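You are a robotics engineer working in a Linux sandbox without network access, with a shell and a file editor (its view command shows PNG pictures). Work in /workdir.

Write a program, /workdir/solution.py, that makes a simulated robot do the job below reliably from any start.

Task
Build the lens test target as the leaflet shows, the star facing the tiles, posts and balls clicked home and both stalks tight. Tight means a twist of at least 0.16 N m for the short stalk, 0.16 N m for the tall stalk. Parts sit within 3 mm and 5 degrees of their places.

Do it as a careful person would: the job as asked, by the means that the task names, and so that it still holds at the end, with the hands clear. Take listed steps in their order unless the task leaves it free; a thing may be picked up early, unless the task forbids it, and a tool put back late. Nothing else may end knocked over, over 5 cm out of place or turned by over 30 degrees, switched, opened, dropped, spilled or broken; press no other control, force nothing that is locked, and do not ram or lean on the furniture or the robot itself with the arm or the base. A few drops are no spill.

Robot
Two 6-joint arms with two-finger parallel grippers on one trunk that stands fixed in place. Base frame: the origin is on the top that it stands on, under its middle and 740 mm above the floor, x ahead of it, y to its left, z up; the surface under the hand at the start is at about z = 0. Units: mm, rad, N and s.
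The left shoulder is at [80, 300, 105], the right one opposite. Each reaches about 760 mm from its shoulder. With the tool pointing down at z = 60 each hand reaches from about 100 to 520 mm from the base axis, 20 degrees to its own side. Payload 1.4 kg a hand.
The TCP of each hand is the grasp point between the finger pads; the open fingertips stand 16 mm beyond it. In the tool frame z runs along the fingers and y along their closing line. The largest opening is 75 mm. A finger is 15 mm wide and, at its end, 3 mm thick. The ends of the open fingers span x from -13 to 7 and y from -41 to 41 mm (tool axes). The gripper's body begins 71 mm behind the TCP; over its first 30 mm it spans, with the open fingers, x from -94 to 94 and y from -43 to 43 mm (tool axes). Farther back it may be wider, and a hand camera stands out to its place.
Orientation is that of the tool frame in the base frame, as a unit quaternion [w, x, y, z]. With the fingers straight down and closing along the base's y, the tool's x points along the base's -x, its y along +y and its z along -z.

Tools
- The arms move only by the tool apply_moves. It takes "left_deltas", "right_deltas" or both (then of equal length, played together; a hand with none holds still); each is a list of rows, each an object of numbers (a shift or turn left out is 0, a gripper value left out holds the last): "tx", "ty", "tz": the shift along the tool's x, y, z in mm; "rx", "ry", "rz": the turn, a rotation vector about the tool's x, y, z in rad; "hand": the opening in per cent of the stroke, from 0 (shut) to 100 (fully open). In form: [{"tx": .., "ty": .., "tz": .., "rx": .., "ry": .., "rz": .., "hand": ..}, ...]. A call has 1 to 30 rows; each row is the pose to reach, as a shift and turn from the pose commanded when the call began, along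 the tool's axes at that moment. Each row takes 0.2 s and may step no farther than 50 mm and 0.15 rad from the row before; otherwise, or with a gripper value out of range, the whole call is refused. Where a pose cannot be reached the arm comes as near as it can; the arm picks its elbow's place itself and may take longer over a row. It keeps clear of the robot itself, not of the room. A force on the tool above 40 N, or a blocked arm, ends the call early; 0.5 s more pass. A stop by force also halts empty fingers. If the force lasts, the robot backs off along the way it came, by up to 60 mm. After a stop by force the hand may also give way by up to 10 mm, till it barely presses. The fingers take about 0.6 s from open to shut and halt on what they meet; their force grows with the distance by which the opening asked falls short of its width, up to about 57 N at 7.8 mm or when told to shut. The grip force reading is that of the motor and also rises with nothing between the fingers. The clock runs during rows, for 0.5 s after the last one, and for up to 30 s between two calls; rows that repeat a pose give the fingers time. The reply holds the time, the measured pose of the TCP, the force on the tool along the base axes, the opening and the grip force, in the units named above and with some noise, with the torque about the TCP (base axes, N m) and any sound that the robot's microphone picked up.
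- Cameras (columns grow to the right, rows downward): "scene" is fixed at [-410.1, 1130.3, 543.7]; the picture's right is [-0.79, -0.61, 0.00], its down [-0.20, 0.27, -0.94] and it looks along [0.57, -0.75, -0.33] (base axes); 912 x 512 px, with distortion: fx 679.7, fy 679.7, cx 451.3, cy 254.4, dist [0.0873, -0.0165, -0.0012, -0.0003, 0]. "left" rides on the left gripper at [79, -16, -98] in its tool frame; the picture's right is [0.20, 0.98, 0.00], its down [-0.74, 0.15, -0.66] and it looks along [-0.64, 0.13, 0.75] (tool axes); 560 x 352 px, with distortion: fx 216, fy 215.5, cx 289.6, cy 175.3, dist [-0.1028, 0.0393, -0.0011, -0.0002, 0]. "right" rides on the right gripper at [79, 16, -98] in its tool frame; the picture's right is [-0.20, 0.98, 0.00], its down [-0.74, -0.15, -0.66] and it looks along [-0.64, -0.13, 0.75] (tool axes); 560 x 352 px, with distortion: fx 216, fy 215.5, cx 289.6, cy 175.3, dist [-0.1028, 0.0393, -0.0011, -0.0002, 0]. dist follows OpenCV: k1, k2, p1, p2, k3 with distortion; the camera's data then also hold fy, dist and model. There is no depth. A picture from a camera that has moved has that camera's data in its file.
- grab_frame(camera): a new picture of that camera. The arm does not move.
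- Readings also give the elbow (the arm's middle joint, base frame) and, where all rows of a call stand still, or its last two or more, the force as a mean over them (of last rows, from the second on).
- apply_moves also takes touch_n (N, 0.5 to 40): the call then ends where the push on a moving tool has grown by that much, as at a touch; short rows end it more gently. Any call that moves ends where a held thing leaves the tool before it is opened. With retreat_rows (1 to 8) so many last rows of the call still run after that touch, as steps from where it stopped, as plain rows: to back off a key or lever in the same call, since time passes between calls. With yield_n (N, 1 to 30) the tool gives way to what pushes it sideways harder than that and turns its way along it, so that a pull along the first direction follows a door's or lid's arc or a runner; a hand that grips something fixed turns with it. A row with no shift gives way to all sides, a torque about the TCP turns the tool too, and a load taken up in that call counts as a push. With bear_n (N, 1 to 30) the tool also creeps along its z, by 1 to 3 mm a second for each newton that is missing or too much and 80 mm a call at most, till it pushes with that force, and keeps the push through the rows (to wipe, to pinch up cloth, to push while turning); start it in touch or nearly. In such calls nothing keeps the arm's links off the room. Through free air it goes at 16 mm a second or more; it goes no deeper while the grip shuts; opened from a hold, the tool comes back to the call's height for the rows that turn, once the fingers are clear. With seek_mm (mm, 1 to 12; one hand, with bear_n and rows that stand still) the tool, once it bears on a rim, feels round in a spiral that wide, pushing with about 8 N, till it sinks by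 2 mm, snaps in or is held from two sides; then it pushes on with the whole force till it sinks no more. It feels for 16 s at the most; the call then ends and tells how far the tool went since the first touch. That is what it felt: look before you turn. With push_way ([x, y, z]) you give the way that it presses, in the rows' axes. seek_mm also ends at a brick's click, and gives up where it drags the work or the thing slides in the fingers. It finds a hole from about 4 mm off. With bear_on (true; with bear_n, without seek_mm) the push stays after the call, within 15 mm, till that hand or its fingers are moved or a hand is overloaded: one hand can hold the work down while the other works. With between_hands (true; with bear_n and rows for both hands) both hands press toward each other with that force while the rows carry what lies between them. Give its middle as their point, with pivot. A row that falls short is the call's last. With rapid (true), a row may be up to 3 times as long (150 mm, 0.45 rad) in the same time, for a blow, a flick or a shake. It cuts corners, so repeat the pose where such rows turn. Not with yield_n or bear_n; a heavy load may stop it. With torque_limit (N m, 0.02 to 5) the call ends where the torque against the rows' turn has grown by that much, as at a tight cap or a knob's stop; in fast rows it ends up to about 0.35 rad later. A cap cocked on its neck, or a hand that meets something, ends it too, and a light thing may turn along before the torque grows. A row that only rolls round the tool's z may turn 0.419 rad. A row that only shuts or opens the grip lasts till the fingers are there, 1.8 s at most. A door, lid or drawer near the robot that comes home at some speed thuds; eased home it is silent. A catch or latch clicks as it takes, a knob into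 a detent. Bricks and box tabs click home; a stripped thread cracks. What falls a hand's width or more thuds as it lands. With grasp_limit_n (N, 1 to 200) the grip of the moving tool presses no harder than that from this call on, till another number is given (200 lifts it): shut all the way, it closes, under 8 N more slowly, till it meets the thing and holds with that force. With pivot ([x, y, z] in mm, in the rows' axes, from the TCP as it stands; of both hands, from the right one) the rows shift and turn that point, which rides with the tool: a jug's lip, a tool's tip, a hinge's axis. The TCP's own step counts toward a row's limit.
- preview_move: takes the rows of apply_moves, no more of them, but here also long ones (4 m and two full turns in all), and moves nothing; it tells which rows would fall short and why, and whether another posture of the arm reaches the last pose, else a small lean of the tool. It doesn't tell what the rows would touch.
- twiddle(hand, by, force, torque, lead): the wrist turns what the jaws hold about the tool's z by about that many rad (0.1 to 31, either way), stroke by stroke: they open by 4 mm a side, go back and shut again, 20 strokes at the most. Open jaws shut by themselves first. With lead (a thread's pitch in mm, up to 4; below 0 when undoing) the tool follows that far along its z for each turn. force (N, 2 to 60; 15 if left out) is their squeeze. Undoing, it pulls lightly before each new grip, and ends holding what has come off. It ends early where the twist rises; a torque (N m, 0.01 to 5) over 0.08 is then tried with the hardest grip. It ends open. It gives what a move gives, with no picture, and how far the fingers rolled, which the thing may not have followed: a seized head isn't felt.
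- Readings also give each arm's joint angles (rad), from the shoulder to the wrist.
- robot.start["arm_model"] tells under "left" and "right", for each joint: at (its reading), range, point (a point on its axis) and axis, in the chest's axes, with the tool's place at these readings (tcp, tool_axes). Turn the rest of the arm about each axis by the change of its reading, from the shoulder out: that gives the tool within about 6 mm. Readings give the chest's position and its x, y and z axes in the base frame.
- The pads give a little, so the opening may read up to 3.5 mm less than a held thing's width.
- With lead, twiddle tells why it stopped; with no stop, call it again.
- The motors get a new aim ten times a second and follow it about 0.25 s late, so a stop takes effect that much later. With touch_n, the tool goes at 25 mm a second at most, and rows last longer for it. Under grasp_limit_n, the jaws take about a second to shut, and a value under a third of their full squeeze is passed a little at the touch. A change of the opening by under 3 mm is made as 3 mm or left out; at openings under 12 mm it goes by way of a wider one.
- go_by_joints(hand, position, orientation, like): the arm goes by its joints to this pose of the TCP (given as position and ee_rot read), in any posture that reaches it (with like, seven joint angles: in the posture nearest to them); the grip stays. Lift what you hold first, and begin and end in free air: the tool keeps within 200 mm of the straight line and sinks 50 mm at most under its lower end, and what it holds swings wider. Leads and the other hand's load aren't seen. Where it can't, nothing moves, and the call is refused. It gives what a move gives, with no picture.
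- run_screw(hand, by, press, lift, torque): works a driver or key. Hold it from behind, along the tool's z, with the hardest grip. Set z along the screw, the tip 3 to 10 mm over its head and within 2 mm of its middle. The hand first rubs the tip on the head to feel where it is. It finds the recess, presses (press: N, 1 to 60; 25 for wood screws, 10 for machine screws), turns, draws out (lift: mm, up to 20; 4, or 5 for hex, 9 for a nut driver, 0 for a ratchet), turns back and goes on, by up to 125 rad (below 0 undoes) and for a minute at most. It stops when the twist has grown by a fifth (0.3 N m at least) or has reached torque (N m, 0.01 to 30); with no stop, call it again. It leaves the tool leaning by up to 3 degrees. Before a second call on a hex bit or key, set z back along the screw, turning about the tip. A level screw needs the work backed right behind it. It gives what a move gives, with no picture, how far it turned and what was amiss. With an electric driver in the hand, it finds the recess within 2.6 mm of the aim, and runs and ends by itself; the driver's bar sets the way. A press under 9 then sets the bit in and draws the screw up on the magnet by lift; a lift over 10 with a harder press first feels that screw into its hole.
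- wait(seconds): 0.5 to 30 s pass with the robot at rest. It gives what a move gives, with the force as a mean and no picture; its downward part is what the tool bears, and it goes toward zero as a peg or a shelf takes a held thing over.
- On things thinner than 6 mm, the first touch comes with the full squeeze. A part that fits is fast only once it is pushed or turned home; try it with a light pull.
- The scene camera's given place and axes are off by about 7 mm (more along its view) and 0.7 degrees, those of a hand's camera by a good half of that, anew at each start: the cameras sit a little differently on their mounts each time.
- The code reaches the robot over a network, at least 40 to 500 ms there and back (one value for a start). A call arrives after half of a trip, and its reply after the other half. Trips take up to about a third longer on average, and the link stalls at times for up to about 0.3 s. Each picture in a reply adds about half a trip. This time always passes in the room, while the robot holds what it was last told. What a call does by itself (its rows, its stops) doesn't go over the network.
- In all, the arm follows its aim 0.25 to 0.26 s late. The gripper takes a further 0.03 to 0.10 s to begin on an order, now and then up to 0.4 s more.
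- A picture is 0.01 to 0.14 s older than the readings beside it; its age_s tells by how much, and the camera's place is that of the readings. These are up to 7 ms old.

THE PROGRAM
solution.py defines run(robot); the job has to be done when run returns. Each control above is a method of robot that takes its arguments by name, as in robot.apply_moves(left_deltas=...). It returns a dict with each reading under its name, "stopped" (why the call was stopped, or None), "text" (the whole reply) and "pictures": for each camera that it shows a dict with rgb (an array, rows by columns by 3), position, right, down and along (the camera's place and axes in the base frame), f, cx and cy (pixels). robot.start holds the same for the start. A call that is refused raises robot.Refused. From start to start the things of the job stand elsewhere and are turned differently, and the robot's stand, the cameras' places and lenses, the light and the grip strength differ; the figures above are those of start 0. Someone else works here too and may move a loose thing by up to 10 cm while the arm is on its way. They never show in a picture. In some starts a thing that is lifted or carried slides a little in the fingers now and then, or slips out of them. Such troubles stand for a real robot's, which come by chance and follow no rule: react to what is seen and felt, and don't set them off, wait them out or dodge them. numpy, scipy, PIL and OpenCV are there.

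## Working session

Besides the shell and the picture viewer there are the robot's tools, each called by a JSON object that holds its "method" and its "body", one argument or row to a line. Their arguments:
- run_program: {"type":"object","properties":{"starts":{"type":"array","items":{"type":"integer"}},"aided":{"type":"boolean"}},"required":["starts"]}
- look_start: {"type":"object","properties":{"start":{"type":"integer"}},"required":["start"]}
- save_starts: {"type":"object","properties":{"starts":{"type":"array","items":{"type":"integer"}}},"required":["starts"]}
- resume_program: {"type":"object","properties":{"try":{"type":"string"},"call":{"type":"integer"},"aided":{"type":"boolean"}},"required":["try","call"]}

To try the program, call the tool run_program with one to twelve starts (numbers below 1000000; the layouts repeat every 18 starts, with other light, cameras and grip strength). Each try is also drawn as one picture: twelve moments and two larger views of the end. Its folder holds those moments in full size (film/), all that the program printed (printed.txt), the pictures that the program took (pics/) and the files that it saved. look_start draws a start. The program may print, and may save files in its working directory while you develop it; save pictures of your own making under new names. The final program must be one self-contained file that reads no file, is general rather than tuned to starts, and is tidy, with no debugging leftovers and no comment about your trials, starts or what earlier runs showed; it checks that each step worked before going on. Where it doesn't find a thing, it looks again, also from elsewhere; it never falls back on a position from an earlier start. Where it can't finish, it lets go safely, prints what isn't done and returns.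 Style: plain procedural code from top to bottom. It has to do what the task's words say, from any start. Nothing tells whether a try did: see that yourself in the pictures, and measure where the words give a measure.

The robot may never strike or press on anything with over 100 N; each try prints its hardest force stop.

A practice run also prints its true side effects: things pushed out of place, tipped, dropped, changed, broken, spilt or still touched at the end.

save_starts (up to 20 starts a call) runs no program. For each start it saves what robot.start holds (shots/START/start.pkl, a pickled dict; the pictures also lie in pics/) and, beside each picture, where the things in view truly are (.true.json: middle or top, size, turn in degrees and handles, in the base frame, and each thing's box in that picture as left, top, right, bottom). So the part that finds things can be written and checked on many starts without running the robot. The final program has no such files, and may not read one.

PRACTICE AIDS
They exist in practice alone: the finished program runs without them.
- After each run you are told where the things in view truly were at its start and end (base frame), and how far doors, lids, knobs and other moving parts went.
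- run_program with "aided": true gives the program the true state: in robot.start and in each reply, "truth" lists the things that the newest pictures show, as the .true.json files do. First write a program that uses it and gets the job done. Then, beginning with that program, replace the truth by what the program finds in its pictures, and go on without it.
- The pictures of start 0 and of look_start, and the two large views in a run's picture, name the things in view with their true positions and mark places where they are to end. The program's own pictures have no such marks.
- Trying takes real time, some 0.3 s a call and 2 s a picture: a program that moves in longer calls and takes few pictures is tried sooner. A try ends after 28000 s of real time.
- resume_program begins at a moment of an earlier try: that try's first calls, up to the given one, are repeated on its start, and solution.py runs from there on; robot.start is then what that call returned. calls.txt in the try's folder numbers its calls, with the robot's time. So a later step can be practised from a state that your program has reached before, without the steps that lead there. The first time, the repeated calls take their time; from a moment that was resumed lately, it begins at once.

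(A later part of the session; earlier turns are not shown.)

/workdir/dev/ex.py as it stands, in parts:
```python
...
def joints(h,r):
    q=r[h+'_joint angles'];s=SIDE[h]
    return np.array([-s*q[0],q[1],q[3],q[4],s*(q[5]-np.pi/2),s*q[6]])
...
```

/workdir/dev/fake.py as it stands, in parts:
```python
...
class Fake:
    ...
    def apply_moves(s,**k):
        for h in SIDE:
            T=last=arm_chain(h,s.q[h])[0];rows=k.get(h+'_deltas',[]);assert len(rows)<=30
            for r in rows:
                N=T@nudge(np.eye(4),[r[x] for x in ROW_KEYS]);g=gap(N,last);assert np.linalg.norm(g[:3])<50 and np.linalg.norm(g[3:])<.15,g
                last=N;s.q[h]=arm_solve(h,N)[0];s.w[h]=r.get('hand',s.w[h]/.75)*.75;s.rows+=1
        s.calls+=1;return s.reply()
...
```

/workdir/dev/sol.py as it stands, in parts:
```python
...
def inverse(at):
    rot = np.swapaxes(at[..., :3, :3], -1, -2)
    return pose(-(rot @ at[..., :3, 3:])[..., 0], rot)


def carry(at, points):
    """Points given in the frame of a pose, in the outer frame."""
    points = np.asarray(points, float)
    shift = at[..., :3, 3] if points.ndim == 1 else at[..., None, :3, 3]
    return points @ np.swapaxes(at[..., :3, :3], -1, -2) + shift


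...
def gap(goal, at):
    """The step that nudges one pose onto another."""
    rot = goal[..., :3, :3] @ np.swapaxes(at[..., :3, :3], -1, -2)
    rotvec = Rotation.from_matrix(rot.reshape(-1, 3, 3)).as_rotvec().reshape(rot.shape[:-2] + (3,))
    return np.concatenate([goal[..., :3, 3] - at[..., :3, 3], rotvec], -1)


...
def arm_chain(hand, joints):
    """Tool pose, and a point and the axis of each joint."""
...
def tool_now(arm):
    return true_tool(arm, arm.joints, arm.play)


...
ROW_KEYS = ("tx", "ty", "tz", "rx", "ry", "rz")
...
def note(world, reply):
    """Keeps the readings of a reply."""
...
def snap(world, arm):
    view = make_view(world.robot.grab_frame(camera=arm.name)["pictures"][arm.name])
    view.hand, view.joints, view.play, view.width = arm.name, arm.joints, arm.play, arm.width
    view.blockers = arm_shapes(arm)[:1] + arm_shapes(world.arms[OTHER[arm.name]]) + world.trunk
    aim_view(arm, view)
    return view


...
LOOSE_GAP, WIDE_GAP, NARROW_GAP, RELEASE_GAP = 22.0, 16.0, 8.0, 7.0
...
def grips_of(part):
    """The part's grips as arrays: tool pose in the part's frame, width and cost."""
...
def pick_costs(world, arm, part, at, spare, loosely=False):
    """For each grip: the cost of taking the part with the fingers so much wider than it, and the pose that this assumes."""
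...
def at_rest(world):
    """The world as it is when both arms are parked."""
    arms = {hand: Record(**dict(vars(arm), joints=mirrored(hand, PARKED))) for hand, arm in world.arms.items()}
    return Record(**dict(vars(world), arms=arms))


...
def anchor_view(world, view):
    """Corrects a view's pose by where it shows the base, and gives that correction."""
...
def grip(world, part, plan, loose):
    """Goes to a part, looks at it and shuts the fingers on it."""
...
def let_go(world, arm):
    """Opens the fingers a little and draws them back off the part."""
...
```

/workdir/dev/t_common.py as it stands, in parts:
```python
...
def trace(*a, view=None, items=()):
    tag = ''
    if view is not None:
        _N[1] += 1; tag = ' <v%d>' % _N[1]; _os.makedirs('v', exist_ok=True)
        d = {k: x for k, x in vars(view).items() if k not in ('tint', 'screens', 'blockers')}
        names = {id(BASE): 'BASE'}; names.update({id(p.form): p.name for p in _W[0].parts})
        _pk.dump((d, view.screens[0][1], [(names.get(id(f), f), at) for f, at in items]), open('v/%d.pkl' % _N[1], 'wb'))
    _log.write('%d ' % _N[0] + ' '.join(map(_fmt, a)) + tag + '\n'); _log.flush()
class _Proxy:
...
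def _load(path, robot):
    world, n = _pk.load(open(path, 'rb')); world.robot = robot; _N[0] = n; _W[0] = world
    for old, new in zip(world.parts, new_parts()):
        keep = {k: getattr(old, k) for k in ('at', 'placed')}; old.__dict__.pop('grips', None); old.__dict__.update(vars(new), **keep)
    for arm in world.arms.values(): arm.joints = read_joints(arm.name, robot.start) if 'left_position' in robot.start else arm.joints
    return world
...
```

```bash
cd /workdir/src; cat 80_plan.py 82_hold.py 84_take.py 86_put.py
```

```text
# ---------------------------------------------------------------- choosing grips

# For each kind of part: how far above its seat it first meets the base or what stands on it.
ENTRY = {"tile": POCKET, "post": SOCKET_HEIGHT, "chart": POST_HEIGHT - SOCKET_HEIGHT, "rail": 13, "ramp": POCKET,
         "stalk": STUD_HEIGHT, "ball": 9}
HOVER, LIFT, STANDOFF = 12.0, 25.0, 40.0
LOOSE_GAP, WIDE_GAP, NARROW_GAP, RELEASE_GAP = 22.0, 16.0, 8.0, 7.0
CHART_DROPS = (0, 15, 30, 45)


def pinches(azimuths, width, points, pitches, cost=0.0):
    """Grips that close across z on each point (x, y, z, how far along the fingers it lies, cost).
    At azimuth 0 they close along y; the fingers are pitched from straight down by each angle."""
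    grips = []
    for azimuth, point, pitch, flip in itertools.product(azimuths, points, pitches, (0, np.pi)):
        rot = turn(azimuth * DEG * EZ) @ turn(pitch * DEG * EY) @ DOWN @ turn(flip * EZ)
        grips.append((pose(point[:3], rot) @ pose([1, 0, -point[3]]), width, cost + point[4] + (pitch / 70) ** 2))
    return grips


def grip_list(part):
    steep = range(-90, 91, 15)
    if part.kind == "tile":
        return pinches((0, 90), 27.9, [(0, 0, 13, 11, 0), (0, 0, 11, 11, 0.3), (0, 0, 15, 10, 0.3)], range(-40, 41, 10))
    if part.kind == "post":
        points = [(0, 0, z, 3, cost) for z, cost in ((108, 0.3), (90, 0), (70, 0), (50, 0))]
        return pinches((0,), 19.8, points, steep, 0.2) + pinches((90,), 16, points, steep)
    if part.kind == "chart":
        points = [(0, y, z, 5, (y / 70) ** 2 + (90 - z) / 80) for y in range(-66, 67, 22) for z in (90, 70, 50, 25)]
        return pinches((90,), 4, points, range(-110, 111, 10))
    if part.kind == "rail":
        points = [(0, y, z, 11, (y / 50) ** 2 + (z - 7) / 4) for y in range(-66, 67, 22) for z in (7, 9.5)]
        return pinches((90,), 20, points, range(-70, 71, 10))
    if part.kind == "ramp":
        return pinches((0,), 35.8, [(10, 0, 28, 5, 0), (25, 0, 38, 5, 0.2), (-5, 0, 22, 7, 0.3)], range(-75, 76, 15))
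    if part.kind == "stalk":
        top, across = part.form.high[2] - 9, [side * angle for side in (1, -1) for angle in range(30, 141, 10)]
        return (pinches((0, 90), 12.9, [(0, 0, z, 5, abs(top - 13 - z) / 30) for z in np.arange(top - 13, 31, -15)], (0,))
                + pinches((0,), 12.9, [(0, 0, z, along, (along - 8) / 8) for z in (29, top - 9) for along in (8, 11.5)], across)
                + pinches((0,), 25.6, [(0, 0, 7, 7, 0)], across))
    return pinches((0,), 37.9, [(0, 0, BALL_MIDDLE, 4, 0), (0, 0, BALL_MIDDLE, 9, 0.3)], range(-90, 91, 10))


def grips_of(part):
    """The part's grips as arrays: tool pose in the part's frame, width and cost."""
    if not hasattr(part, "grips"):
        at, width, cost = (np.array(column) for column in zip(*grip_list(part)))
        keep = room(carry(at, BODY_SPHERES[:, :3]), BODY_SPHERES[:, 3], [(part.form, np.eye(4))]) > 8
        part.grips = Record(at=at[keep], width=width[keep], cost=cost[keep])
    return part.grips


def backed(tool, distance):
    return tool @ pose(-distance * EZ)


def turned_alike(part, at):
    """The poses in which the part fills the same place."""
    return at @ spin(EZ, np.arange(part.turns) * 2 * np.pi / part.turns)


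def strain(world, arm, part, stations, openings):
    """The cost of visiting each row of tool poses at its opening; inf where that is impossible."""
    joints, margin = joints_for(arm, stations)
    margin = margin.min(1)
    cost = np.where(margin > 0.03, 3 * np.clip(1 - margin / 0.25, 0, 1) ** 2, np.inf)
    others = obstacles_for(world, arm, part)[len(world.floors):]

    def batches():
        for opening in np.unique(openings):
            rows = np.flatnonzero(np.isfinite(cost) & (openings == opening))
            for first in range(0, len(rows), 100):
                yield rows[first:first + 100], hand_spheres(arm.name, opening)

    for rows, spheres in batches():
        low = room(carry(stations[rows, 0], spheres[:, :3]), spheres[:, 3], world.floors, 4)
        cost[rows] += np.where(low > 0.3, 0.8 * (1 - low / 4) ** 2, np.inf)
    for rows, spheres in batches():
        side = arm_room(arm, joints[rows], spheres, others, 12).min(1)
        cost[rows] += np.where(side > 1, 4 * (1 - side / 12) ** 3, np.inf)
    return cost


def cheapest(costs, poses):
    """For each grip, the least of its costs over several poses, and that pose."""
    best = costs.argmin(0)
    return costs[best, np.arange(costs.shape[1])], poses[best]


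def pick_poses(world, part, at, loosely):
    """The poses that grips may assume for a part that lies so, and their costs. Closing fingers true up a slight twist."""
    if part.form.round_z and tilt(at) < 0.3:
        return turned_alike(part, at)[::2], 0
    if part.form.round_z:
        at = at @ spin(EZ, np.arctan2(-at[2, 1], -at[2, 0]))
    if part.kind == "chart":
        return at @ spin(EY, np.array([0, -2, -4]) * DEG), np.array([0, 0.5, 1.5])
    if not loosely:
        return at[None], 0
    twists = unit(world.dice.normal(size=(80, 3))) * np.linspace(0.1, 0.6, 80)[:, None]
    return at @ pose(part.form.centre, turn(twists)) @ pose(-part.form.centre), 20 * (twists ** 2).sum(1)


def pick_costs(world, arm, part, at, spare, loosely=False):
    """For each grip: the cost of taking the part with the fingers so much wider than it, and the pose that this assumes."""
    grips, (poses, extra) = grips_of(part), pick_poses(world, part, at, loosely)
    tools = (poses[:, None] @ grips.at).reshape(-1, 4, 4)
    stations = np.stack([tools, backed(tools, 15), backed(tools, STANDOFF), shifted(tools, LIFT * EZ)], 1)
    costs = strain(world, arm, part, stations, np.tile(grips.width + spare, len(poses)))
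    costs += 6 * tools[:, 2, 1] ** 2 + 0.5 * (1 + tools[:, 2, 2]) + (spare < WIDE_GAP)
    return cheapest(costs.reshape(len(poses), -1) + np.reshape(extra, (-1, 1)), poses)


def put_costs(world, arm, part, grips, poses, hover):
    """For each of the poses and each grip: the cost of lowering the part there from so high, and leaving it."""
    tools = (poses[:, None] @ grips.at).reshape(-1, 4, 4)
    hover = np.repeat(hover * np.ones(len(poses)), len(grips.at))[:, None] * EZ
    stations = np.stack([tools, shifted(tools, hover / 2), shifted(tools, hover), backed(tools, 30)], 1)
    return strain(world, arm, part, stations, np.tile(grips.width + RELEASE_GAP, len(poses))).reshape(len(poses), -1)


def seat_costs(world, arm, part, grips):
    """For each grip: the cost of seating the part, and the pose in which it is let go."""
    seats, drops = turned_alike(part, world.base @ part.seat), np.array(CHART_DROPS if part.kind == "chart" else [0])
    seats = shifted(seats, drops[:, None] * EZ)
    usable = (grips.at[:, 2, 2] < -0.99) | (part.kind != "stalk")
    costs = np.full((len(seats), len(usable)), np.inf)
    if usable.any():
        chosen = Record(at=grips.at[usable], width=grips.width[usable])
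        costs[:, usable] = put_costs(world, arm, part, chosen, seats, ENTRY[part.kind] + HOVER - drops)
    return cheapest(costs + drops[:, None] / 12 + grips.cost, seats)


def free_spots(world, part, rest):
    """Poses on the open mat or table in which the part could be put down, in random order."""
    others, lying = world.fixtures + known_things(world, part), resting(part.form, rest)
    for _ in range(1500):
        place = np.r_[world.dice.uniform((150, -450), (480, 450)), 0]
        at = pose(place + floor_at(world, place) * EZ, turn(world.dice.uniform(0, 2 * np.pi) * EZ)) @ lying
        spheres = part_spheres(part.form, at)
        round_it = (spheres[:, None, :3] + ring(8, 0, count=4)).reshape(-1, 3)
        if np.ptp(floor_at(world, round_it)) == 0 and room(spheres[None, :, :3], spheres[:, 3], others)[0] > 20:
            yield at


def hands_apart(part, arms, grips):
    """The gap between two hands at these two of a part's grips, also while they come and go."""
    hands = [hand_spheres(arm.name, part.grips.width[grip] + WIDE_GAP) for arm, grip in zip(arms, grips)]
    near, far = ([carry(backed(part.grips.at[grip], back), hand[:, :3]) for hand, grip in zip(hands, grips)] for back in (0, 25))
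    return min((cdist(one, two) - hands[0][:, 3:] - hands[1][:, 3]).min() for one, two in (near, (near[0], far[1]), (far[0], near[1])))


def meeting(world, part, arms, grips):
    """A pose in the air in which one hand can pass the part on to the other, and its cost."""
    places = world.dice.uniform((200, -150, 170), (400, 150, 330), (4000, 3))
    poses = pose(places, Rotation.random(len(places), random_state=world.dice).as_matrix()) @ pose(-part.form.centre)
    grips = part.grips.at[list(grips)]
    solved = [joints_for(arm, np.stack([backed(poses @ grip, back) for back in (0, STANDOFF)], 1)) for arm, grip in zip(arms, grips)]
    margin = np.min([margins.min(1) for _, margins in solved], 0)
    for index in np.argsort(-margin)[:min(12, (margin > 0.1).sum())]:
        rows = [joints[index] for joints, _ in solved]
        gaps = [arm_room(arm, joints, hand_spheres(arm.name, 40, (part.form, inverse(grip))), obstacles_for(world, arm, part)[:-2])
                for arm, joints, grip in zip(arms, rows, grips)]
        if np.min(gaps) >= 25 and cdist(*[link_centres(arm.name, joints[0]) for arm, joints in zip(arms, rows)]).min() > 150:
            return 3 * np.clip(1 - margin[index] / 0.25, 0, 1) ** 2, poses[index]
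    return np.inf, None


def best_way(world, part, loosely):
    """The cheapest way to take a part: straight to its seat, by the other hand, or by a spot on the table."""
    arms, grips, spares = list(world.arms.values()), grips_of(part), (LOOSE_GAP,) if loosely else (WIDE_GAP, NARROW_GAP)
    picks = [[pick_costs(world, arm, part, part.at, spare, loosely) for spare in spares] for arm in arms]
    costs = np.array([[cost for cost, _ in row] for row in picks])
    takes, seats = costs.min(1), np.array([seat_costs(world, arm, part, grips)[0] for arm in arms])

    def way(cost, which, grip, spot=None, meeting_at=None, second=None):
        spare = costs[which, :, grip].argmin()
        twist = inverse(part.at) @ picks[which][spare][1][grip]
        return Record(cost=cost, arm=arms[which], grip=twist @ grips.at[grip], width=grips.width[grip],
                      opening=grips.width[grip] + spares[spare], spot=spot, meeting=meeting_at, second=second,
                      grasp=inverse(twist @ grips.at[grip] if part.kind == "ball" else grips.at[grip]))

    def lowest(totals):
        return (totals.min(), *np.unravel_index(totals.argmin(), totals.shape))

    best = way(*lowest(takes + seats))
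    for which in range(2) if part.kind not in ("tile", "ball") else ():
        pair, totals = (arms[which], arms[1 - which]), (takes[which] + grips.cost / 2)[:, None] + seats[1 - which] + 3.5
        pairs = zip(*np.unravel_index(np.argsort(totals, None)[:2500], totals.shape))
        hopeful = itertools.takewhile(lambda both: totals[both] < best.cost, pairs)
        apart = ((both, hands_apart(part, pair, both)) for both in hopeful)
        for both, clear in itertools.islice((row for row in apart if row[1] > 8), 16):
            cost, at = meeting(world, part, pair, both)
            cost += totals[both] + max(0, 20 - clear) / 6
            if cost < best.cost:
                best = way(cost, which, both[0], meeting_at=at, second=both[1])
    for at in itertools.islice(free_spots(world, part, part.rests[0]), 0 if part.kind == "chart" else 30):
        if best.cost < takes.min() + 6:
            break
        rests = np.array([pick_costs(world, arm, part, at, WIDE_GAP)[0] for arm in arms])
        cost, which, grip = lowest(takes + rests + grips.cost + 4 + (rests + seats).min())
        if cost < best.cost:
            best = way(cost, which, grip, spot=at)
    return best


def at_rest(world):
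    """The world as it is when both arms are parked."""
    arms = {hand: Record(**dict(vars(arm), joints=mirrored(hand, PARKED))) for hand, arm in world.arms.items()}
    return Record(**dict(vars(world), arms=arms))


def plan_for(world, part):
    plan = best_way(at_rest(world), part, False)
    if plan.cost > 14 and part.kind not in ("chart", "rail"):
        plan = min(plan, best_way(at_rest(world), part, True), key=lambda way: way.cost)
    if not np.isfinite(plan.cost):
        raise Failed(f"no grip reaches the {part.name}")
    plan.arm = world.arms[plan.arm.name]
    return plan
# ---------------------------------------------------------------- seeing what a hand holds

def nearest_alike(part, at, other):
    """Of the poses in which the part fills the same place, the one that is turned most like another."""
    if part.form.round_z:
        return pose(at[:3, 3], swing(other[:3, 2], at[:3, 2]) @ other[:3, :3])
    poses = turned_alike(part, at)
    return poses[np.linalg.norm(gap(poses, other)[:, 3:], axis=1).argmin()]


def fit_held(world, arm, views, tool):
    """Finds how the part sits in the fingers of a hand at this tool pose, also if it has slid there."""
    part, screens, expected = arm.load, known_things(world), tool @ arm.taken
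    result = fit_shape(part.form, tool @ arm.grasp, views, (3, 2, 2), belief(0.5, 0.6), expected, screens)
    axes = np.kron(np.eye(2), tool[:3, :3])
    free = axes @ belief((5, 0.5, 5), (25, 25, 25) if part.kind == "ball" else (1, 10, 1)) @ axes.T
    swung = [tool @ spin(EY, angle * DEG) @ arm.taken for angle in (0, -7, 7)]
    starts = swung + [shifted(expected, -slide * EZ) for slide in (-4, 4, 9)]
    slid = fits(part.form, starts, views, (7, 5, 3, 2), free, expected, screens)
    trace("in hand", result.support, result.count, gap(result.at, expected) / [1, 1, 1, DEG, DEG, DEG], "free", slid.support, gap(slid.at, expected) / [1, 1, 1, DEG, DEG, DEG], view=views[0], items=[(part.form, slid.at), (part.form, result.at)])  # dev
    if slid.support > max(result.support * 1.15 + 0.08, 0.3):
        result, arm.taken = slid, inverse(tool) @ slid.at
        trace("SLID")  # dev
    arm.grasp = inverse(tool) @ result.at


def gauge(world):
    """The base with the posts and stalks that stand in it."""
    standing = [part for part in world.parts if part.placed and part.kind in ("post", "stalk")]
    solids = BASE.solids + [moved(piece, part.seat[:3, 3]) for part in standing for piece in part.form.solids]
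    return shape(solids, BASE.rims), [(part.form, part.at) for part in world.parts if part.at is not None and part not in standing]


def anchor_view(world, view):
    """Corrects a view's pose by where it shows the base, and gives that correction."""
    form, screens = gauge(world)
    screens += [(arm.load.form, held_pose(arm)) for arm in world.arms.values() if arm.load]
    result = fit_shape(form, world.base, [view], (5, 3, 2), belief(2, 0.4), None, screens)
    patch = world.base @ inverse(result.at) if result.support > 0.3 else np.eye(4)
    trace("base", result.support, result.count, gap(result.at, world.base) / [1, 1, 1, DEG, DEG, DEG], view=view, items=[(form, result.at)])  # dev
    view.at, view.screens[0] = patch @ view.at, (view.screens[0][0], patch @ view.screens[0][1])
    return patch
# ---------------------------------------------------------------- taking a part

def spot_again(world, arm, part, loose):
    """Fits a part in a new close view and, if it lies loose, makes sure that it still is where it was."""
    view, prior = snap(world, arm), belief((2, 2, 0.6), (1.5, 1.5, 6)) if loose else belief(1.2, 1)
    result = appraise(world, part, [part.at], [view], prior, 0.01, rounds=1)
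    trace("spot", part.name, result.score, result.score and result.support, result.score and gap(result.at, part.at) / [1, 1, 1, DEG, DEG, DEG], view=view, items=[(part.form, getattr(result, "at", part.at))])  # dev
    if credible(part, result) and np.linalg.norm(carry(result.at, part.form.centre) - carry(part.at, part.form.centre)) < 9:
        part.at = nearest_alike(part, result.at, part.at)
    elif loose:
        part.at = None
        raise Failed(f"the {part.name} is not where it was")


def grip(world, part, plan, loose):
    """Goes to a part, looks at it and shuts the fingers on it."""
    arm = plan.arm
    travel(world, arm, joints_for(arm, backed(part.at @ plan.grip, STANDOFF))[0], plan.opening)
    spot_again(world, arm, part, loose)
    tool = part.at @ plan.grip
    glide(world, arm, backed(tool, 24))
    settle(world, arm, backed(tool, 24), 1.6)
    if glide(world, arm, tool, 5, touch_n=12)["stopped"]:
        raise Failed(f"the fingers met something on the way to the {part.name}")
    settle(world, arm, tool, 1.6)
    set_fingers(world, arm, 0)
    if not max(plan.width - 4.5, 1) < arm.width < plan.width + 2.5:
        raise Failed(f"the fingers did not get the {part.name}")
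    grasp = pose(-(inverse(tool) @ tool_now(arm))[:3, 3] * [1, 0, 1]) @ spin(EY, -gap(inverse(tool) @ tool_now(arm), np.eye(4))[4])
    arm.load, part.at = part, None
    arm.grasp = arm.taken = grasp @ plan.grasp


def check_hold(world, arm):
    fit_held(world, arm, [snap(world, arm)], tool_now(arm))
    arm.taken = arm.grasp


def let_go(world, arm):
    """Opens the fingers a little and draws them back off the part."""
    part, at = arm.load, held_pose(arm)
    set_fingers(world, arm, arm.width + 1 + RELEASE_GAP)
    arm.load = None
    glide(world, arm, backed(tool_now(arm), 30))
    return at


def take(world, part, plan):
    arm = plan.arm
    park(world, world.arms[OTHER[arm.name]])
    grip(world, part, plan, not in_holder(world, part))
    if glide(world, arm, shifted(tool_now(arm), LIFT * EZ), 9)["stopped"]:
        raise Failed(f"the {part.name} did not come along")
    check_hold(world, arm)


def hand_over(world, giver, at, second):
    """Passes what one hand holds to the other, at this pose and to this one of its grips."""
    part, taker = giver.load, world.arms[OTHER[giver.name]]
    travel(world, giver, joints_for(giver, at @ inverse(giver.grasp))[0])
    check_hold(world, giver)
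    part.at, tool, width = held_pose(giver), part.grips.at[second], part.grips.width[second]
    part.at = nearest_alike(part, part.at, at)
    grip(world, part, Record(arm=taker, grip=tool, grasp=inverse(tool), width=width, opening=width + WIDE_GAP), False)
    let_go(world, giver)
    park(world, giver)
    check_hold(world, taker)
    return taker
# ---------------------------------------------------------------- putting a part down or in

def holding(arm):
    """The present grip, as a list of one."""
    return Record(at=inverse(arm.grasp)[None], width=np.array([arm.width + 1]), cost=0)


def carry_to(world, arm, at):
    travel(world, arm, joints_for(arm, at @ inverse(arm.grasp))[0])


def set_down(world, arm, spot):
    """Puts the held part on the table, at or round a spot if the hand reaches it."""
    part = arm.load
    spots = [] if spot is None else [spot]
    for rest in part.rests:
        spots += itertools.islice(free_spots(world, part, rest), 25)
    for number, spot in enumerate(spots):
        poses = pick_poses(world, part, spot, False)[0] if part.form.round_z else spot[None]
        if part.form.round_z and tilt(spot) > 0.3:
            poses = turned_alike(part, spot)
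        costs = put_costs(world, arm, part, holding(arm), poses, HOVER)[:, 0]
        if costs.min() < (8 if number else np.inf):
            break
    else:
        raise Failed(f"there is no place to put the {part.name} down")
    spot = poses[costs.argmin()]
    carry_to(world, arm, shifted(spot, HOVER * EZ))
    check_hold(world, arm)
    glide(world, arm, shifted(spot, 3 * EZ) @ inverse(arm.grasp), 5)
    bear(world, arm, 3)
    part.at = settled(world, part, let_go(world, arm))


def call_witness(world, arm):
    """Brings the other hand's camera to where it shows best what the holding hand's camera cannot."""
    other, part, at = world.arms[OTHER[arm.name]], arm.load, held_pose(arm)
    joints, cameras = viewpoints(world, other, at[:3, 3], 170, 420)
    blind = unit((tool_now(arm) @ arm.mount)[:3, 3] - at[:3, 3])
    points = part_spheres(part.form, at)[:, :3]
    points = points[points[:, 2] < points[:, 2].min() + 30]
    merits = []
    for camera in cameras:
        sight = camera[:3, 3] - at[:3, 3]
        seen = unscreened(Record(at=camera), points, arm_shapes(arm) + world.trunk).mean()
        across = 1 - max((unit(sight) @ blind) ** 2, (unit(sight) @ at[:3, 1]) ** 2 * (part.kind in ("chart", "rail")))
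        merits.append(seen ** 3 * across * (1.2 - unit(sight)[2] ** 2) / np.linalg.norm(sight))
    for index in np.argsort(merits)[::-1][:3]:
        if route(world, other, other.joints, joints[index], hand_spheres(other.name, other.width), obstacles_for(world, other)) is not None:
            travel(world, other, joints[index], 13)
            return [other]
    return []


def line_up(world, arm, seat, witnesses):
    """Looks at the held part and its seat. Gives the seat's pose as this arm's readings have it."""
    views = [snap(world, one) for one in [arm] + witnesses]
    patch = [anchor_view(world, view) for view in views][0]
    fit_held(world, arm, views, patch @ tool_now(arm))
    if witnesses: trace("witness", view=views[1], items=[(gauge(world)[0], world.base), (arm.load.form, patch @ held_pose(arm))])  # dev
    return inverse(patch) @ nearest_alike(arm.load, seat, patch @ held_pose(arm))


def height_over(arm, seat):
    trace("over", gap(held_pose(arm), seat) / [1, 1, 1, DEG, DEG, DEG])  # dev
    return held_pose(arm)[2, 3] - seat[2, 3]


def click_home(world, arm):
    """Presses harder and harder until something snaps, and tells whether it did."""
    for force in (12, 18, 25, 33, 40):
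        heard = "snap" in bear(world, arm, force, 6)["text"]
        height_over(arm, world.base @ arm.load.seat)  # dev
        if heard:
            break
    bear(world, arm, 1, 6)
    return heard


def insert(world, arm, seat):
    """Lowers the held part into its seat; seat may be a pose above it, from which the part slides home."""
    part, witnesses = arm.load, []
    entry = (world.base @ part.seat)[2, 3] + ENTRY[part.kind] - seat[2, 3]
    carry_to(world, arm, shifted(seat, (entry + HOVER) * EZ))
    for attempt in range(4):
        if not witnesses and (attempt or part.kind not in ("tile", "ramp")):
            witnesses = call_witness(world, arm)
        goal = line_up(world, arm, seat, witnesses)
        for height in (8, 5, 2.5):
            glide(world, arm, shifted(goal, (entry + height) * EZ) @ inverse(arm.grasp))
            height_over(arm, goal)  # dev
        settle(world, arm, shifted(goal, height_over(arm, goal) * EZ) @ inverse(arm.grasp), 0.8, arm.grasp[:3, 3])
        glide(world, arm, shifted(goal, -EZ) @ inverse(arm.grasp), 4, touch_n=10)
        height_over(arm, goal)  # dev
        if part.kind == "chart" and height_over(arm, goal) < 10:
            return
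        bear(world, arm, 5)
        if height_over(arm, goal) > entry - 3 and part.kind not in ("chart", "rail", "stalk"):
            bear(world, arm, 6, 2, seek_mm=3)
        if part.kind in ("post", "ball") and height_over(arm, goal) < entry - 2:
            click_home(world, arm)
        if height_over(arm, goal) < 2.5 or part.kind == "stalk":
            return
        glide(world, arm, shifted(tool_now(arm), (entry + HOVER - height_over(arm, goal)) * EZ))
    raise Failed(f"the {part.name} does not go in")


def check_seated(world, arm, part):
    """Tells from a new view whether the part sits in its place."""
    view, seat = snap(world, arm), nearest_alike(part, world.base @ part.seat, part.at)
    anchor_view(world, view)
    result = appraise(world, part, [seat], [view], belief(1.5, 3), 0.01, rounds=1)
    trace("seated", part.name, result.score, result.score and gap(result.at, seat) / [1, 1, 1, DEG, DEG, DEG], view=view, items=[(part.form, getattr(result, "at", seat))])  # dev
    part.at = seat
    return True


def move_part(world, part):
    """Takes a part one stage on: into its seat, or to where it can be gripped for that."""
    plan = plan_for(world, part)
    arm = plan.arm
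    trace("PLAN", part.name, arm.name, plan.cost, "spot" if plan.spot is not None else "meet" if plan.meeting is not None else "direct", plan.grip[:3, 3], plan.grip[:3, 2])  # dev
    take(world, part, plan)
    if plan.meeting is not None:
        arm = hand_over(world, arm, plan.meeting, plan.second)
    (cost,), (seat,) = seat_costs(at_rest(world), arm, part, holding(arm))
    if plan.spot is not None or not np.isfinite(cost):
        set_down(world, arm, plan.spot)
        return
    insert(world, arm, seat)
    part.at = let_go(world, arm)
    part.placed = check_seated(world, arm, part)
```

```bash
cd /workdir/dev; cat t_common.py t_parts.py tr.sh rp.py show.py ed.py build.py; cat cfg.json
```

```text
import pickle as _pk, time as _tm, os as _os, json as _js
_log = open('trace.txt', 'w'); _N = [0, 0]
def _fmt(a):
    if isinstance(a, (float, np.floating)): return '%.2f' % a
    if isinstance(a, np.ndarray): return '[' + ' '.join('%.1f' % x for x in a.ravel()) + ']'
    return str(a)
def trace(*a, view=None, items=()):
    tag = ''
    if view is not None:
        _N[1] += 1; tag = ' <v%d>' % _N[1]; _os.makedirs('v', exist_ok=True)
        d = {k: x for k, x in vars(view).items() if k not in ('tint', 'screens', 'blockers')}
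        names = {id(BASE): 'BASE'}; names.update({id(p.form): p.name for p in _W[0].parts})
        _pk.dump((d, view.screens[0][1], [(names.get(id(f), f), at) for f, at in items]), open('v/%d.pkl' % _N[1], 'wb'))
    _log.write('%d ' % _N[0] + ' '.join(map(_fmt, a)) + tag + '\n'); _log.flush()
class _Proxy:
    def __init__(s, r): s._r = r; s.start = r.start; s.Refused = r.Refused; s.f = open('replies.txt', 'w')
    def __getattr__(s, k):
        def call(**kw):
            t = _tm.time(); r = getattr(s._r, k)(**kw); _N[0] += 1
            opt = {a: b for a, b in kw.items() if not a.endswith('deltas')}
            s.f.write('#%d %s %s (%.1fs real)\n%s\n' % (_N[0], k, opt, _tm.time() - t, r['text'])); s.f.flush()
            extra = [l for l in r['text'].splitlines() if not l.startswith(('clock', 'left_', 'right_', 'chest'))]
            if k != 'grab_frame':
                h = 'left' if 'left_deltas' in kw or kw.get('hand') == 'left' else 'right'
                if opt or r['stopped'] or len(extra) > 1: trace('   >', k, opt, 'F', np.array(r[h + '_force']), 'w', r[h + '_width'], '|'.join(extra)[:330])
            return r
        return call
_W = [None]
def _save(world, tag):
    r = world.robot; world.robot = None; _os.makedirs('w', exist_ok=True)
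    _pk.dump((world, _N[0]), open('w/%d.pkl' % _N[0], 'wb')); world.robot = r; trace('== saved', tag)
def _load(path, robot):
    world, n = _pk.load(open(path, 'rb')); world.robot = robot; _N[0] = n; _W[0] = world
    for old, new in zip(world.parts, new_parts()):
        keep = {k: getattr(old, k) for k in ('at', 'placed')}; old.__dict__.pop('grips', None); old.__dict__.update(vars(new), **keep)
    for arm in world.arms.values(): arm.joints = read_joints(arm.name, robot.start) if 'left_position' in robot.start else arm.joints
    return world
_CFG = _js.load(open('/workdir/dev/cfg.json')) if _os.path.exists('/workdir/dev/cfg.json') else {}
def run(robot):
    robot=_Proxy(robot)
    if _CFG.get('resume'): world=_load(_CFG['resume'],robot)
    else:
        world=_W[0]=new_world(robot);rise(world)
        views=tour(world,world.arms['left'])+tour(world,world.arms['right']);park(world,world.arms['right'])
        take_stock(world,views)
    for k in _CFG['parts']:
        part=world.parts[k]
        for _ in range(3):
            if part.placed: break
            _save(world,part.name)
            move_part(world,part)
    _save(world,'end')
#!/bin/bash
# usage: tr.sh run [from] [to]
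sed -e 's/\(left\|right\) joints allow a turn about the tool.s z of: \[[^]]*\]|\?//g' -e "s/, 'push_way': \[[^]]*\]//" -e 's/apply_moves //' -e 's/the force on the tool changed by as much as was asked.*/TOUCH/' -e 's/-0\.0/0/g;s/ 0\.0/ 0/g' /workdir/runs/$1*/trace.txt | grep -v '^[0-9]* found' | awk -v a=${2:-0} -v b=${3:-99999} '$1>=a && $1<=b' | cut -c1-${W:-200}
import sys,re,glob
t=open(glob.glob(f'/workdir/runs/{sys.argv[1]}*/replies.txt')[0]).read().split('\n#');h=sys.argv[2]
for b in t:
    L=b.lstrip('#').splitlines();n=int(L[0].split()[0])
    if int(sys.argv[3])<=n<=int(sys.argv[4]) and 'grab' not in L[0]:
        d={l.split(':')[0]:l.split(':',1)[1].strip() for l in L[1:] if ':' in l}
        print(re.sub(r", 'push_way.*\]",'',L[0]).replace('apply_moves ',''),d['clock'],d[h+'_position'],d[h+'_ee_rot'],'F',d[h+'_force'],'M',d[h+'_moment'],d[h+'_width'],d[h+'_grip_force'])
# usage: show.py run v1 v2 ... [-z zoom] [-c cols] [-crop]
import sys,pickle,glob,__main__
import sol
from sol import *
from viz import *
forms={p.name:p.form for p in new_parts()};forms['BASE']=BASE
def load(run,k):
    d,tool,items=pickle.load(open(glob.glob(f'/workdir/runs/{run}*/v/{k}.pkl')[0],'rb'))
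    v=Record(**d);v.screens=[(fingers(v.hand,v.width),tool)];v.blockers=[]
    return v,[(forms[f] if isinstance(f,str) else f,at) for f,at in items],tool
if __name__=='__main__':
    a=sys.argv[2:];z=1.5;c=2;crop=0;raw=False;ks=[]
    while a:
        x=a.pop(0)
        if x=='-z': z=float(a.pop(0))
        elif x=='-c': c=int(a.pop(0))
        elif x=='-crop': crop=int(a.pop(0))
        elif x=='-raw': raw=True
        else: ks.append(x)
    ims=[]
    for k in ks:
        run=sys.argv[1]
        if ':' in k: run,k=k.split(':')
        v,items,tool=load(run,k)
        im=overlay(v,[] if raw else items,z=z,around=carry(items[-1][1],items[-1][0].centre) if crop else None,half=crop,screens=items[-1:] if False else ())
        cv2.putText(im,k,(4,16),0,.6,(255,255,0),2);ims.append(im)
    sheet(ims,c)
def sub(p,*pairs):
    p='/workdir/src/'+p;s=open(p).read()
    for a,b in pairs:
        assert a in s,(p,a)
        s=s.replace(a,b)
    open(p,'w').write(s)
def fn(p,name,new):
    """replace a top-level function"""
    import re
    p='/workdir/src/'+p;s=open(p).read()
    m=re.search(r'^def %s\(.*?(?=^\S|\Z)'%name,s[0:],re.S|re.M) 
    i=s.index('def %s('%name) if s.startswith('def %s('%name) else s.index('\ndef %s('%name)+1
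    m=re.search(r'\n\n\n(?=\S)',s[i:]);j=i+m.start()+1 if m else len(s)
    s=s[:i]+(new.strip('\n')+'\n' if new.strip() else '')+(s[j:] if new.strip() else s[j:].lstrip('\n'))
    open(p,'w').write(s)
import glob,sys,os,re
src=''.join(open(f).read().rstrip('\n')+'\n' if i==0 else '\n\n'+open(f).read().strip('\n')+'\n' for i,f in enumerate(sorted(glob.glob('/workdir/src/[0-9]*.py'))))
open('/workdir/dev/sol.py','w').write(src+'\n\ndef trace(*a,**k): pass\n')
if sys.argv[1:]==['final']:
    out=''.join(l for l in src.splitlines(True) if not l.rstrip().endswith('# dev'))
    open('/workdir/solution.py','w').write(out)
elif len(sys.argv)>1:
    open('/workdir/solution.py','w').write(src+''.join('\n\n'+open('/workdir/dev/'+t).read() for t in sys.argv[1:]))
{"parts":[9,10,11,12,13]}
```

```bash
cd /workdir/dev; ./tr.sh 011_start5 | head -150; ls /workdir/runs/011_start5 /workdir/runs/011_start5/w
```

```text
52 == saved right post
52 PLAN right post right 0.47 direct [-2.4 0 92.1] [0.5 0 -0.9]
54 spot right post 0.13 0.65 [-0.8 -2.6 -0.2 -1.7 1.0 0.2] <v1>
55   settle [-0.2 -1.0 0.3] [-0.3 0.2 0.2]
56    > {'touch_n': 12} F [0.4 1.0 1.9] w 35.00 
56   settle [-0.6 -0.6 0.8] [0.2 0.4 0.2]
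59 in hand 0.63 107 [-1.6 0 -0.5 -0.2 0.9 -0.1] free 0.67 [-2.2 -0.3 -0.5 0.3 4.8 0.9] <v2>
64 base 0.83 88 [0.5 -2.7 -1.4 -0.1 0.1 -0.1] <v3>
64 base 0.74 390 [0.6 -0.5 0.8 0.1 -0.2 0.1] <v4>
64 in hand 0.72 206 [-0.3 -0.2 -0.1 -0.1 0.5 -0.1] free 0.72 [-0.4 -0.2 -0.1 -0.1 0.7 0] <v5>
64 witness <v6>
65 over [0.7 0.2 19.0 0 0.1 -0.1]
66 over [-0.8 -0.2 16.4 0 0.3 -0.2]
67 over [0.3 0.3 15.1 0.1 -0.2 0.1]
67 over [0.3 0.3 15.1 0.1 -0.2 0.1]
67   settle [-0.3 -0.3 0] [-0.1 0.2 -0.1]
68    > {'touch_n': 10} F [-0.2 0.3 0.7] w 19.60 
68 over [0 1.7 1.2 0.2 -0.2 0.1]
69    > {'bear_n': 5} F [-5.8 -3.4 1.0] w 19.60 
69 over [0.1 1.4 0.7 0.1 -0.2 0.1]
69 over [0.1 1.4 0.7 0.1 -0.2 0.1]
70    > {'bear_n': 12} F [-1.2 0 15.0] w 19.60 
70 over [0.9 -2.3 -2.8 0.1 -0.6 0]
71    > {'bear_n': 18} F [-4.7 -2.3 15.2] w 19.60 heard: snap
71 over [3.9 -2.2 -4.4 0 -1.2 0]
72    > {'bear_n': 1} F [-0.5 1.4 8.0] w 19.60 
72 over [3.0 0.3 -1.7 0 -1.0 0]
75 base 0.82 115 [-0.7 -1.1 -1.4 -0.2 0.1 0.1] <v7>
75 seated right post 0.16 [-2.1 0.3 0.1 -0.1 0.8 -1.9] <v8>
75 == saved left post
75 PLAN left post right 1.56 direct [-3.1 0 90.6] [0.9 0 -0.5]
79 spot left post 0.16 0.60 [-1.9 -2.2 -0.9 -1.0 0 0.5] <v9>
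80   settle [1.4 -0.1 2.6] [0.0 -0.6 0]
81   settle [0.4 -0.6 1.4] [0 -0.3 0]
82    > {'touch_n': 12} F [-1.4 0 2.4] w 35.60 
82   settle [-2.1 0.1 -1.2] [0.1 0.4 0.2]
83   settle [-1.0 0.3 -0.3] [0.1 0.3 0.2]
86 in hand 0.53 82 [-0.2 -0.3 1.1 0 -0.5 -0.4] free 0.71 [-4.5 0 -0.4 -0.3 -0.7 -1.5] <v10>
86 SLID
90 base 0.82 123 [-0.1 -3.0 -1.3 -0.1 0.5 0] <v11>
90 base 0.72 687 [0.1 -0.4 -0.5 0.2 0 0] <v12>
90 in hand 0.70 171 [1.9 0 0.1 0.1 -0.9 -0.2] free 0.71 [2.2 0 0.1 0 -1.1 0] <v13>
90 witness <v14>
91 over [-0.1 1.0 16.1 -0.2 -0.3 0.3]
92 over [0.6 2.4 20.7 0.4 0 0.2]
93 over [-1.2 -1.5 12.9 -0.4 0.3 0]
93 over [-1.2 -1.5 12.9 -0.4 0.3 0]
93   settle [1.2 1.5 0] [0.4 -0.3 0]
94   settle [1.1 1.0 0.4] [0.4 -0.3 -0.1]
95   settle [0.4 0.1 1.7] [0.0 -0.1 -0.1]
96   settle [0.3 0 0.8] [-0.1 0 -0.1]
97    > {'touch_n': 10} F [-0.1 5.1 8.3] w 19.30 
97 over [2.7 -2.0 9.0 -0.1 -1.1 -0.3]
98    > {'bear_n': 5} F [0.2 2.3 7.2] w 19.30 
98 over [3.0 -2.0 8.8 0 -1.2 -0.4]
98 over [3.0 -2.0 8.8 0 -1.2 -0.4]
99    > {'bear_n': 12} F [-4.5 -2.4 9.1] w 19.30 
99 over [9.9 -3.9 4.4 0.1 -2.4 -0.9]
100    > {'bear_n': 18} F [-4.7 -2.2 13.5] w 19.30 
100 over [15.9 -2.0 -8.2 0.6 -4.0 -1.9]
101    > {'bear_n': 25} F [-9.3 -4.4 21.9] w 19.30 
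101 over [22.8 -2.2 -11.4 0.5 -6.6 -2.7]
/workdir/runs/011_start5:
calls.txt
film
film.png
pics
printed.txt
replies.txt
solution.py
trace.txt
v
w

/workdir/runs/011_start5/w:
52.pkl
75.pkl
```

View /workdir/runs/011_start5/film.png

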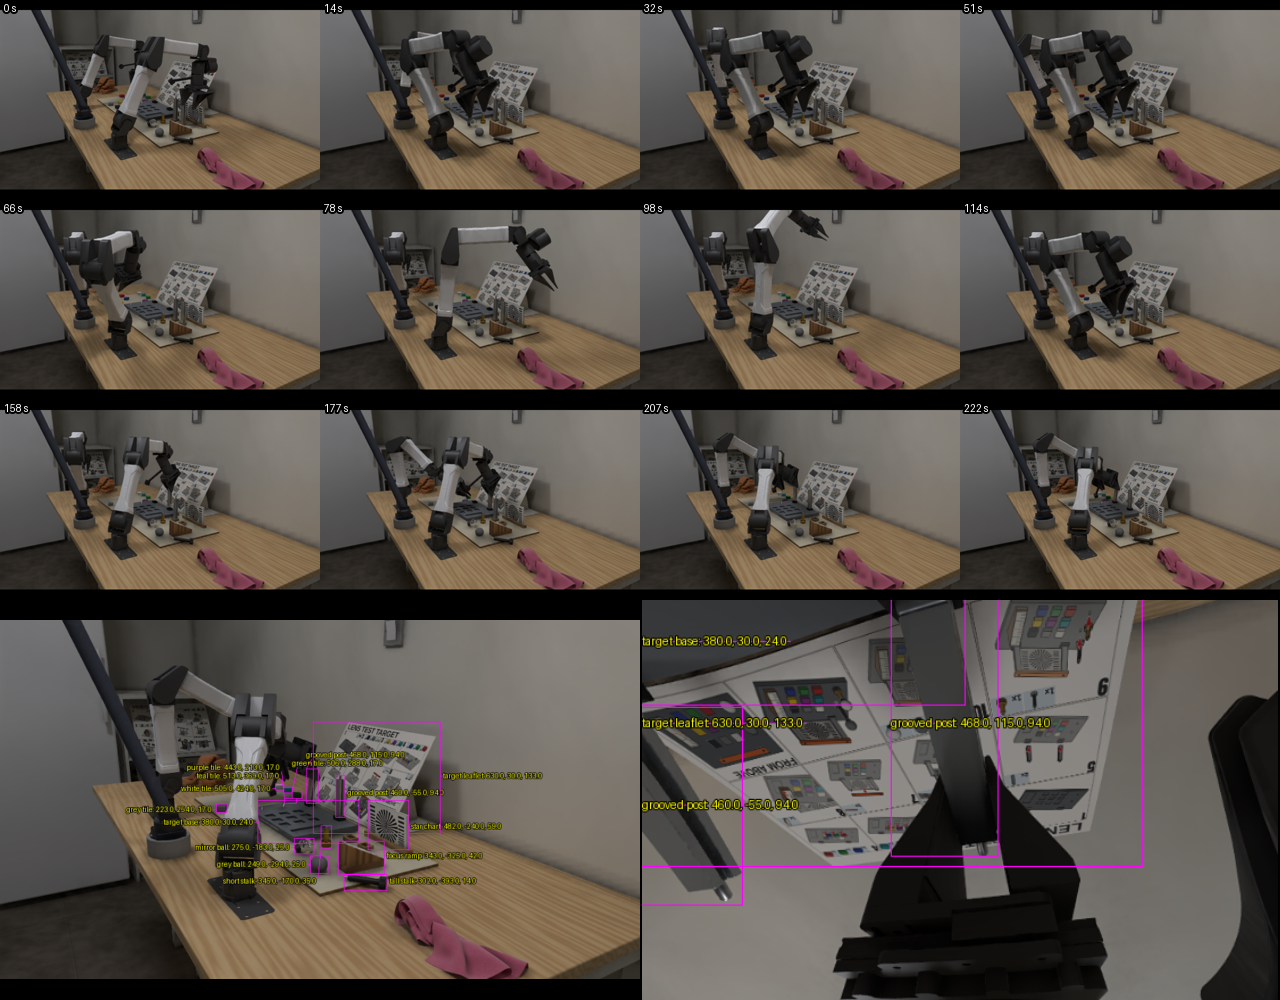

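```bash
cd /workdir/dev; python3 rp.py 011_start5 right 88 103; cat /workdir/runs/011_start5/calls.txt | sed -n 85,105p | cut -c1-200
```

```text
88 {} (2.6s real) 205.5 [462.0, 117.5, 159.3] [0.501, 0.01, 0.865, 0.028] F [-2.8, -4.9, -1.0] M [-0.03, 0.0, -0.05] 19.3 56.7
91 {} (0.6s real) 207.2 [462.0, 117.7, 146.1] [0.495, 0.005, 0.868, 0.032] F [0.5, 1.8, -1.7] M [-0.05, -0.01, -0.01] 19.3 57.1
92 {} (0.9s real) 208.4 [463.2, 118.1, 150.7] [0.493, 0.007, 0.869, 0.036] F [-2.4, -4.5, 0.4] M [-0.02, 0.04, 0.09] 19.3 57.0
93 {} (0.5s real) 209.3 [461.7, 115.9, 142.7] [0.491, 0.005, 0.871, 0.029] F [-0.6, 1.0, -1.0] M [0.03, 0.04, 0.06] 19.3 57.4
94 {} (0.5s real) 210.3 [461.3, 116.9, 142.3] [0.49, 0.004, 0.871, 0.03] F [1.7, 1.4, -0.3] M [-0.03, 0.02, 0.11] 19.3 57.4
95 {} (0.6s real) 211.2 [461.8, 117.0, 141.1] [0.493, 0.006, 0.87, 0.032] F [4.0, 7.2, 1.2] M [-0.01, 0.06, 0.02] 19.3 56.6
96 {} (0.7s real) 212.2 [461.8, 116.9, 142.0] [0.493, 0.007, 0.87, 0.033] F [4.0, 6.8, -1.1] M [0.02, 0.05, 0.05] 19.3 57.3
97 {'touch_n': 10} (1.1s real) 213.7 [462.4, 115.9, 139.0] [0.501, 0.008, 0.865, 0.031] F [-0.1, 5.1, 8.3] M [-0.28, 0.41, -0.03] 19.3 56.9
98 {'bear_n': 5} (1.3s real) 215.4 [462.4, 115.8, 138.8] [0.502, 0.008, 0.864, 0.031] F [0.2, 2.3, 7.2] M [-0.23, 0.36, 0.01] 19.3 56.9
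99 {'bear_n': 12} (1.5s real) 217.3 [466.7, 116.6, 136.7] [0.515, 0.015, 0.857, 0.03] F [-4.5, -2.4, 9.1] M [-0.32, 0.38, -0.04] 19.3 57.4
100 {'bear_n': 18} (1.7s real) 219.3 [470.0, 117.9, 124.2] [0.526, 0.024, 0.849, 0.031] F [-4.7, -2.2, 13.5] M [-0.28, 0.4, 0.02] 19.3 56.9
101 {'bear_n': 25} (1.8s real) 221.2 [472.6, 118.0, 120.9] [0.546, 0.03, 0.837, 0.025] F [-9.3, -4.4, 21.9] M [-0.47, 0.38, 0.14] 19.3 56.6
85 196.2 s apply_moves
86 196.4 s grab_frame
87 200.4 s apply_moves
88 205.5 s apply_moves
89 205.7 s grab_frame
90 206.0 s grab_frame
91 207.2 s apply_moves
92 208.4 s apply_moves
93 209.3 s apply_moves
94 210.3 s apply_moves
95 211.2 s apply_moves
96 212.2 s apply_moves
97 213.7 s apply_moves
98 215.4 s apply_moves
99 217.3 s apply_moves
100 219.3 s apply_moves
101 221.2 s apply_moves
```

```bash
cd /workdir/dev; python3 - <<'E'
s=open('t_common.py').read()
s=s.replace("""            opt = {a: b""","""            _pk.dump((_N[0], k, kw, {a: b for a, b in r.items() if a != 'pictures'}), s.p); s.p.flush()
            opt = {a: b""")
s=s.replace("s.f = open('replies.txt', 'w')","s.f = open('replies.txt', 'w'); s.p = open('calls.pkl', 'wb')")
open('t_common.py','w').write(s)
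E
cat > t_press.py <<'E'
def run(robot):
    robot=_Proxy(robot)
    world=_load('/workdir/runs/011_start5/w/75.pkl',robot)
    note(world,robot.wait(seconds=0.5))
    # grip the snapped right post again, and push on it in several ways
    part=world.parts[9];part.placed=False
    arm=world.arms['right']
    g=grips_of(part)
    c=pick_costs(at_rest(world),arm,part,part.at,WIDE_GAP)[0]+g.cost
    ok=(np.abs(g.at[:,2,2]+0.5)<0.05)&(np.abs(g.at[:,2,3]-90)<8)
    c[~ok]=np.inf;k=c.argmin();trace('grip',c[k],g.at[k][:3,3],g.at[k][:3,2])
    grip(world,part,Record(arm=arm,grip=g.at[k],grasp=inverse(g.at[k]),width=g.width[k],opening=g.width[k]+WIDE_GAP),False)
    K=np.array([80,80,80,40,10,10.])
    def look(tag):
        v=snap(world,arm);p=anchor_view(world,v)
        _pk.dump((tag,_N[0],arm.joints,tool_now(arm),p@tool_now(arm)),L);L.flush()
    L=open('looks.pkl','wb')
    def push(delta):
        rows=[dict(zip(ROW_KEYS,(delta*s).tolist())) for s in (0.25,0.5,0.75,1,1)]
        note(world,robot.apply_moves(right_deltas=rows))
    look('zero')
    q0=arm.joints.copy();tool,points,axes=arm_chain('right',q0)
    foot=carry(tool,arm.grasp[:3,3])
    for F in ([0,0,-10],[0,0,-20],[0,0,-28],[6,0,-15],[-6,0,-15],[0,6,-15],[0,-6,-15]):
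        tau=(np.cross(foot-points,np.array(F,float))*axes).sum(1)/1000
        rel=inverse(tool)@arm_chain('right',q0+tau/K)[0]
        trace('push',F,tau,gap(rel,np.eye(4)))
        push(gap(rel,np.eye(4)));look(str(F))
        push(gap(inverse(rel),np.eye(4)));look('zero')
    let_go(world,arm)
E
python3 build.py t_common.py t_press.py
```

```text
(no output)
```

{"method": "resume_program", "body": {
  "try": "011_start5",
  "call": 75
}}

```text
start 5: the program ran to its end; ended at 222 s after 39 calls; force stops 1, the hardest at 48 N; side effects: none; picture: runs/012_start5/film.png
truly, at the start (base frame, mm): target base middle [380.0, 30.0, 24.0], turned -90.0 degrees; white tile middle [505.0, 424.0, 17.0], turned -108.0 degrees; grey tile middle [223.0, 254.0, 17.0], turned -27.0 degrees; black tile middle [238.0, 174.0, 17.0], turned 178.0 degrees; teal tile middle [513.0, 369.0, 17.0], turned 149.0 degrees; purple tile middle [443.0, 213.0, 17.0], turned -59.0 degrees; yellow tile middle [290.0, 255.0, 17.0], turned 170.0 degrees; red tile middle [363.0, 416.0, 17.0], turned 8.0 degrees; green tile middle [506.0, 288.0, 17.0], turned -105.0 degrees; blue tile middle [361.0, 329.0, 17.0], turned -133.0 degrees; star chart middle [482.0, -240.0, 59.0], turned -90.0 degrees; focus ramp middle [343.0, -325.0, 42.0], turned 88.0 degrees; grooved post middle [420.0, -170.0, 74.0], turned -90.0 degrees; grooved post middle [420.0, -235.0, 74.0], turned -90.0 degrees; short stalk middle [345.0, -170.0, 35.0], turned -90.0 degrees; mirror ball middle [275.0, -183.0, 25.0], turned 77.0 degrees
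truly, at the end (base frame, mm): target base middle [380.0, 29.0, 24.0], turned -90.0 degrees; white tile middle [505.0, 424.0, 17.0], turned -108.0 degrees; grey tile middle [223.0, 254.0, 17.0], turned -27.0 degrees; teal tile middle [513.0, 369.0, 17.0], turned 149.0 degrees; purple tile middle [443.0, 213.0, 17.0], turned -59.0 degrees; red tile middle [363.0, 416.0, 17.0], turned 8.0 degrees; green tile middle [506.0, 288.0, 17.0], turned -105.0 degrees; blue tile middle [361.0, 329.0, 17.0], turned -133.0 degrees; star chart middle [482.0, -240.0, 59.0], turned -90.0 degrees; focus ramp middle [343.0, -325.0, 42.0], turned 88.0 degrees; grooved post middle [420.0, -170.0, 74.0], turned -90.0 degrees; grooved post middle [432.0, 20.0, 38.0], turned 3.0 degrees; short stalk middle [345.0, -170.0, 35.0], turned -90.0 degrees; mirror ball middle [275.0, -183.0, 25.0], turned 77.0 degrees; tall stalk middle [302.0, -393.0, 14.0], turned -127.0 degrees; grey ball middle [249.0, -294.0, 25.0], turned -4.0 degrees
```

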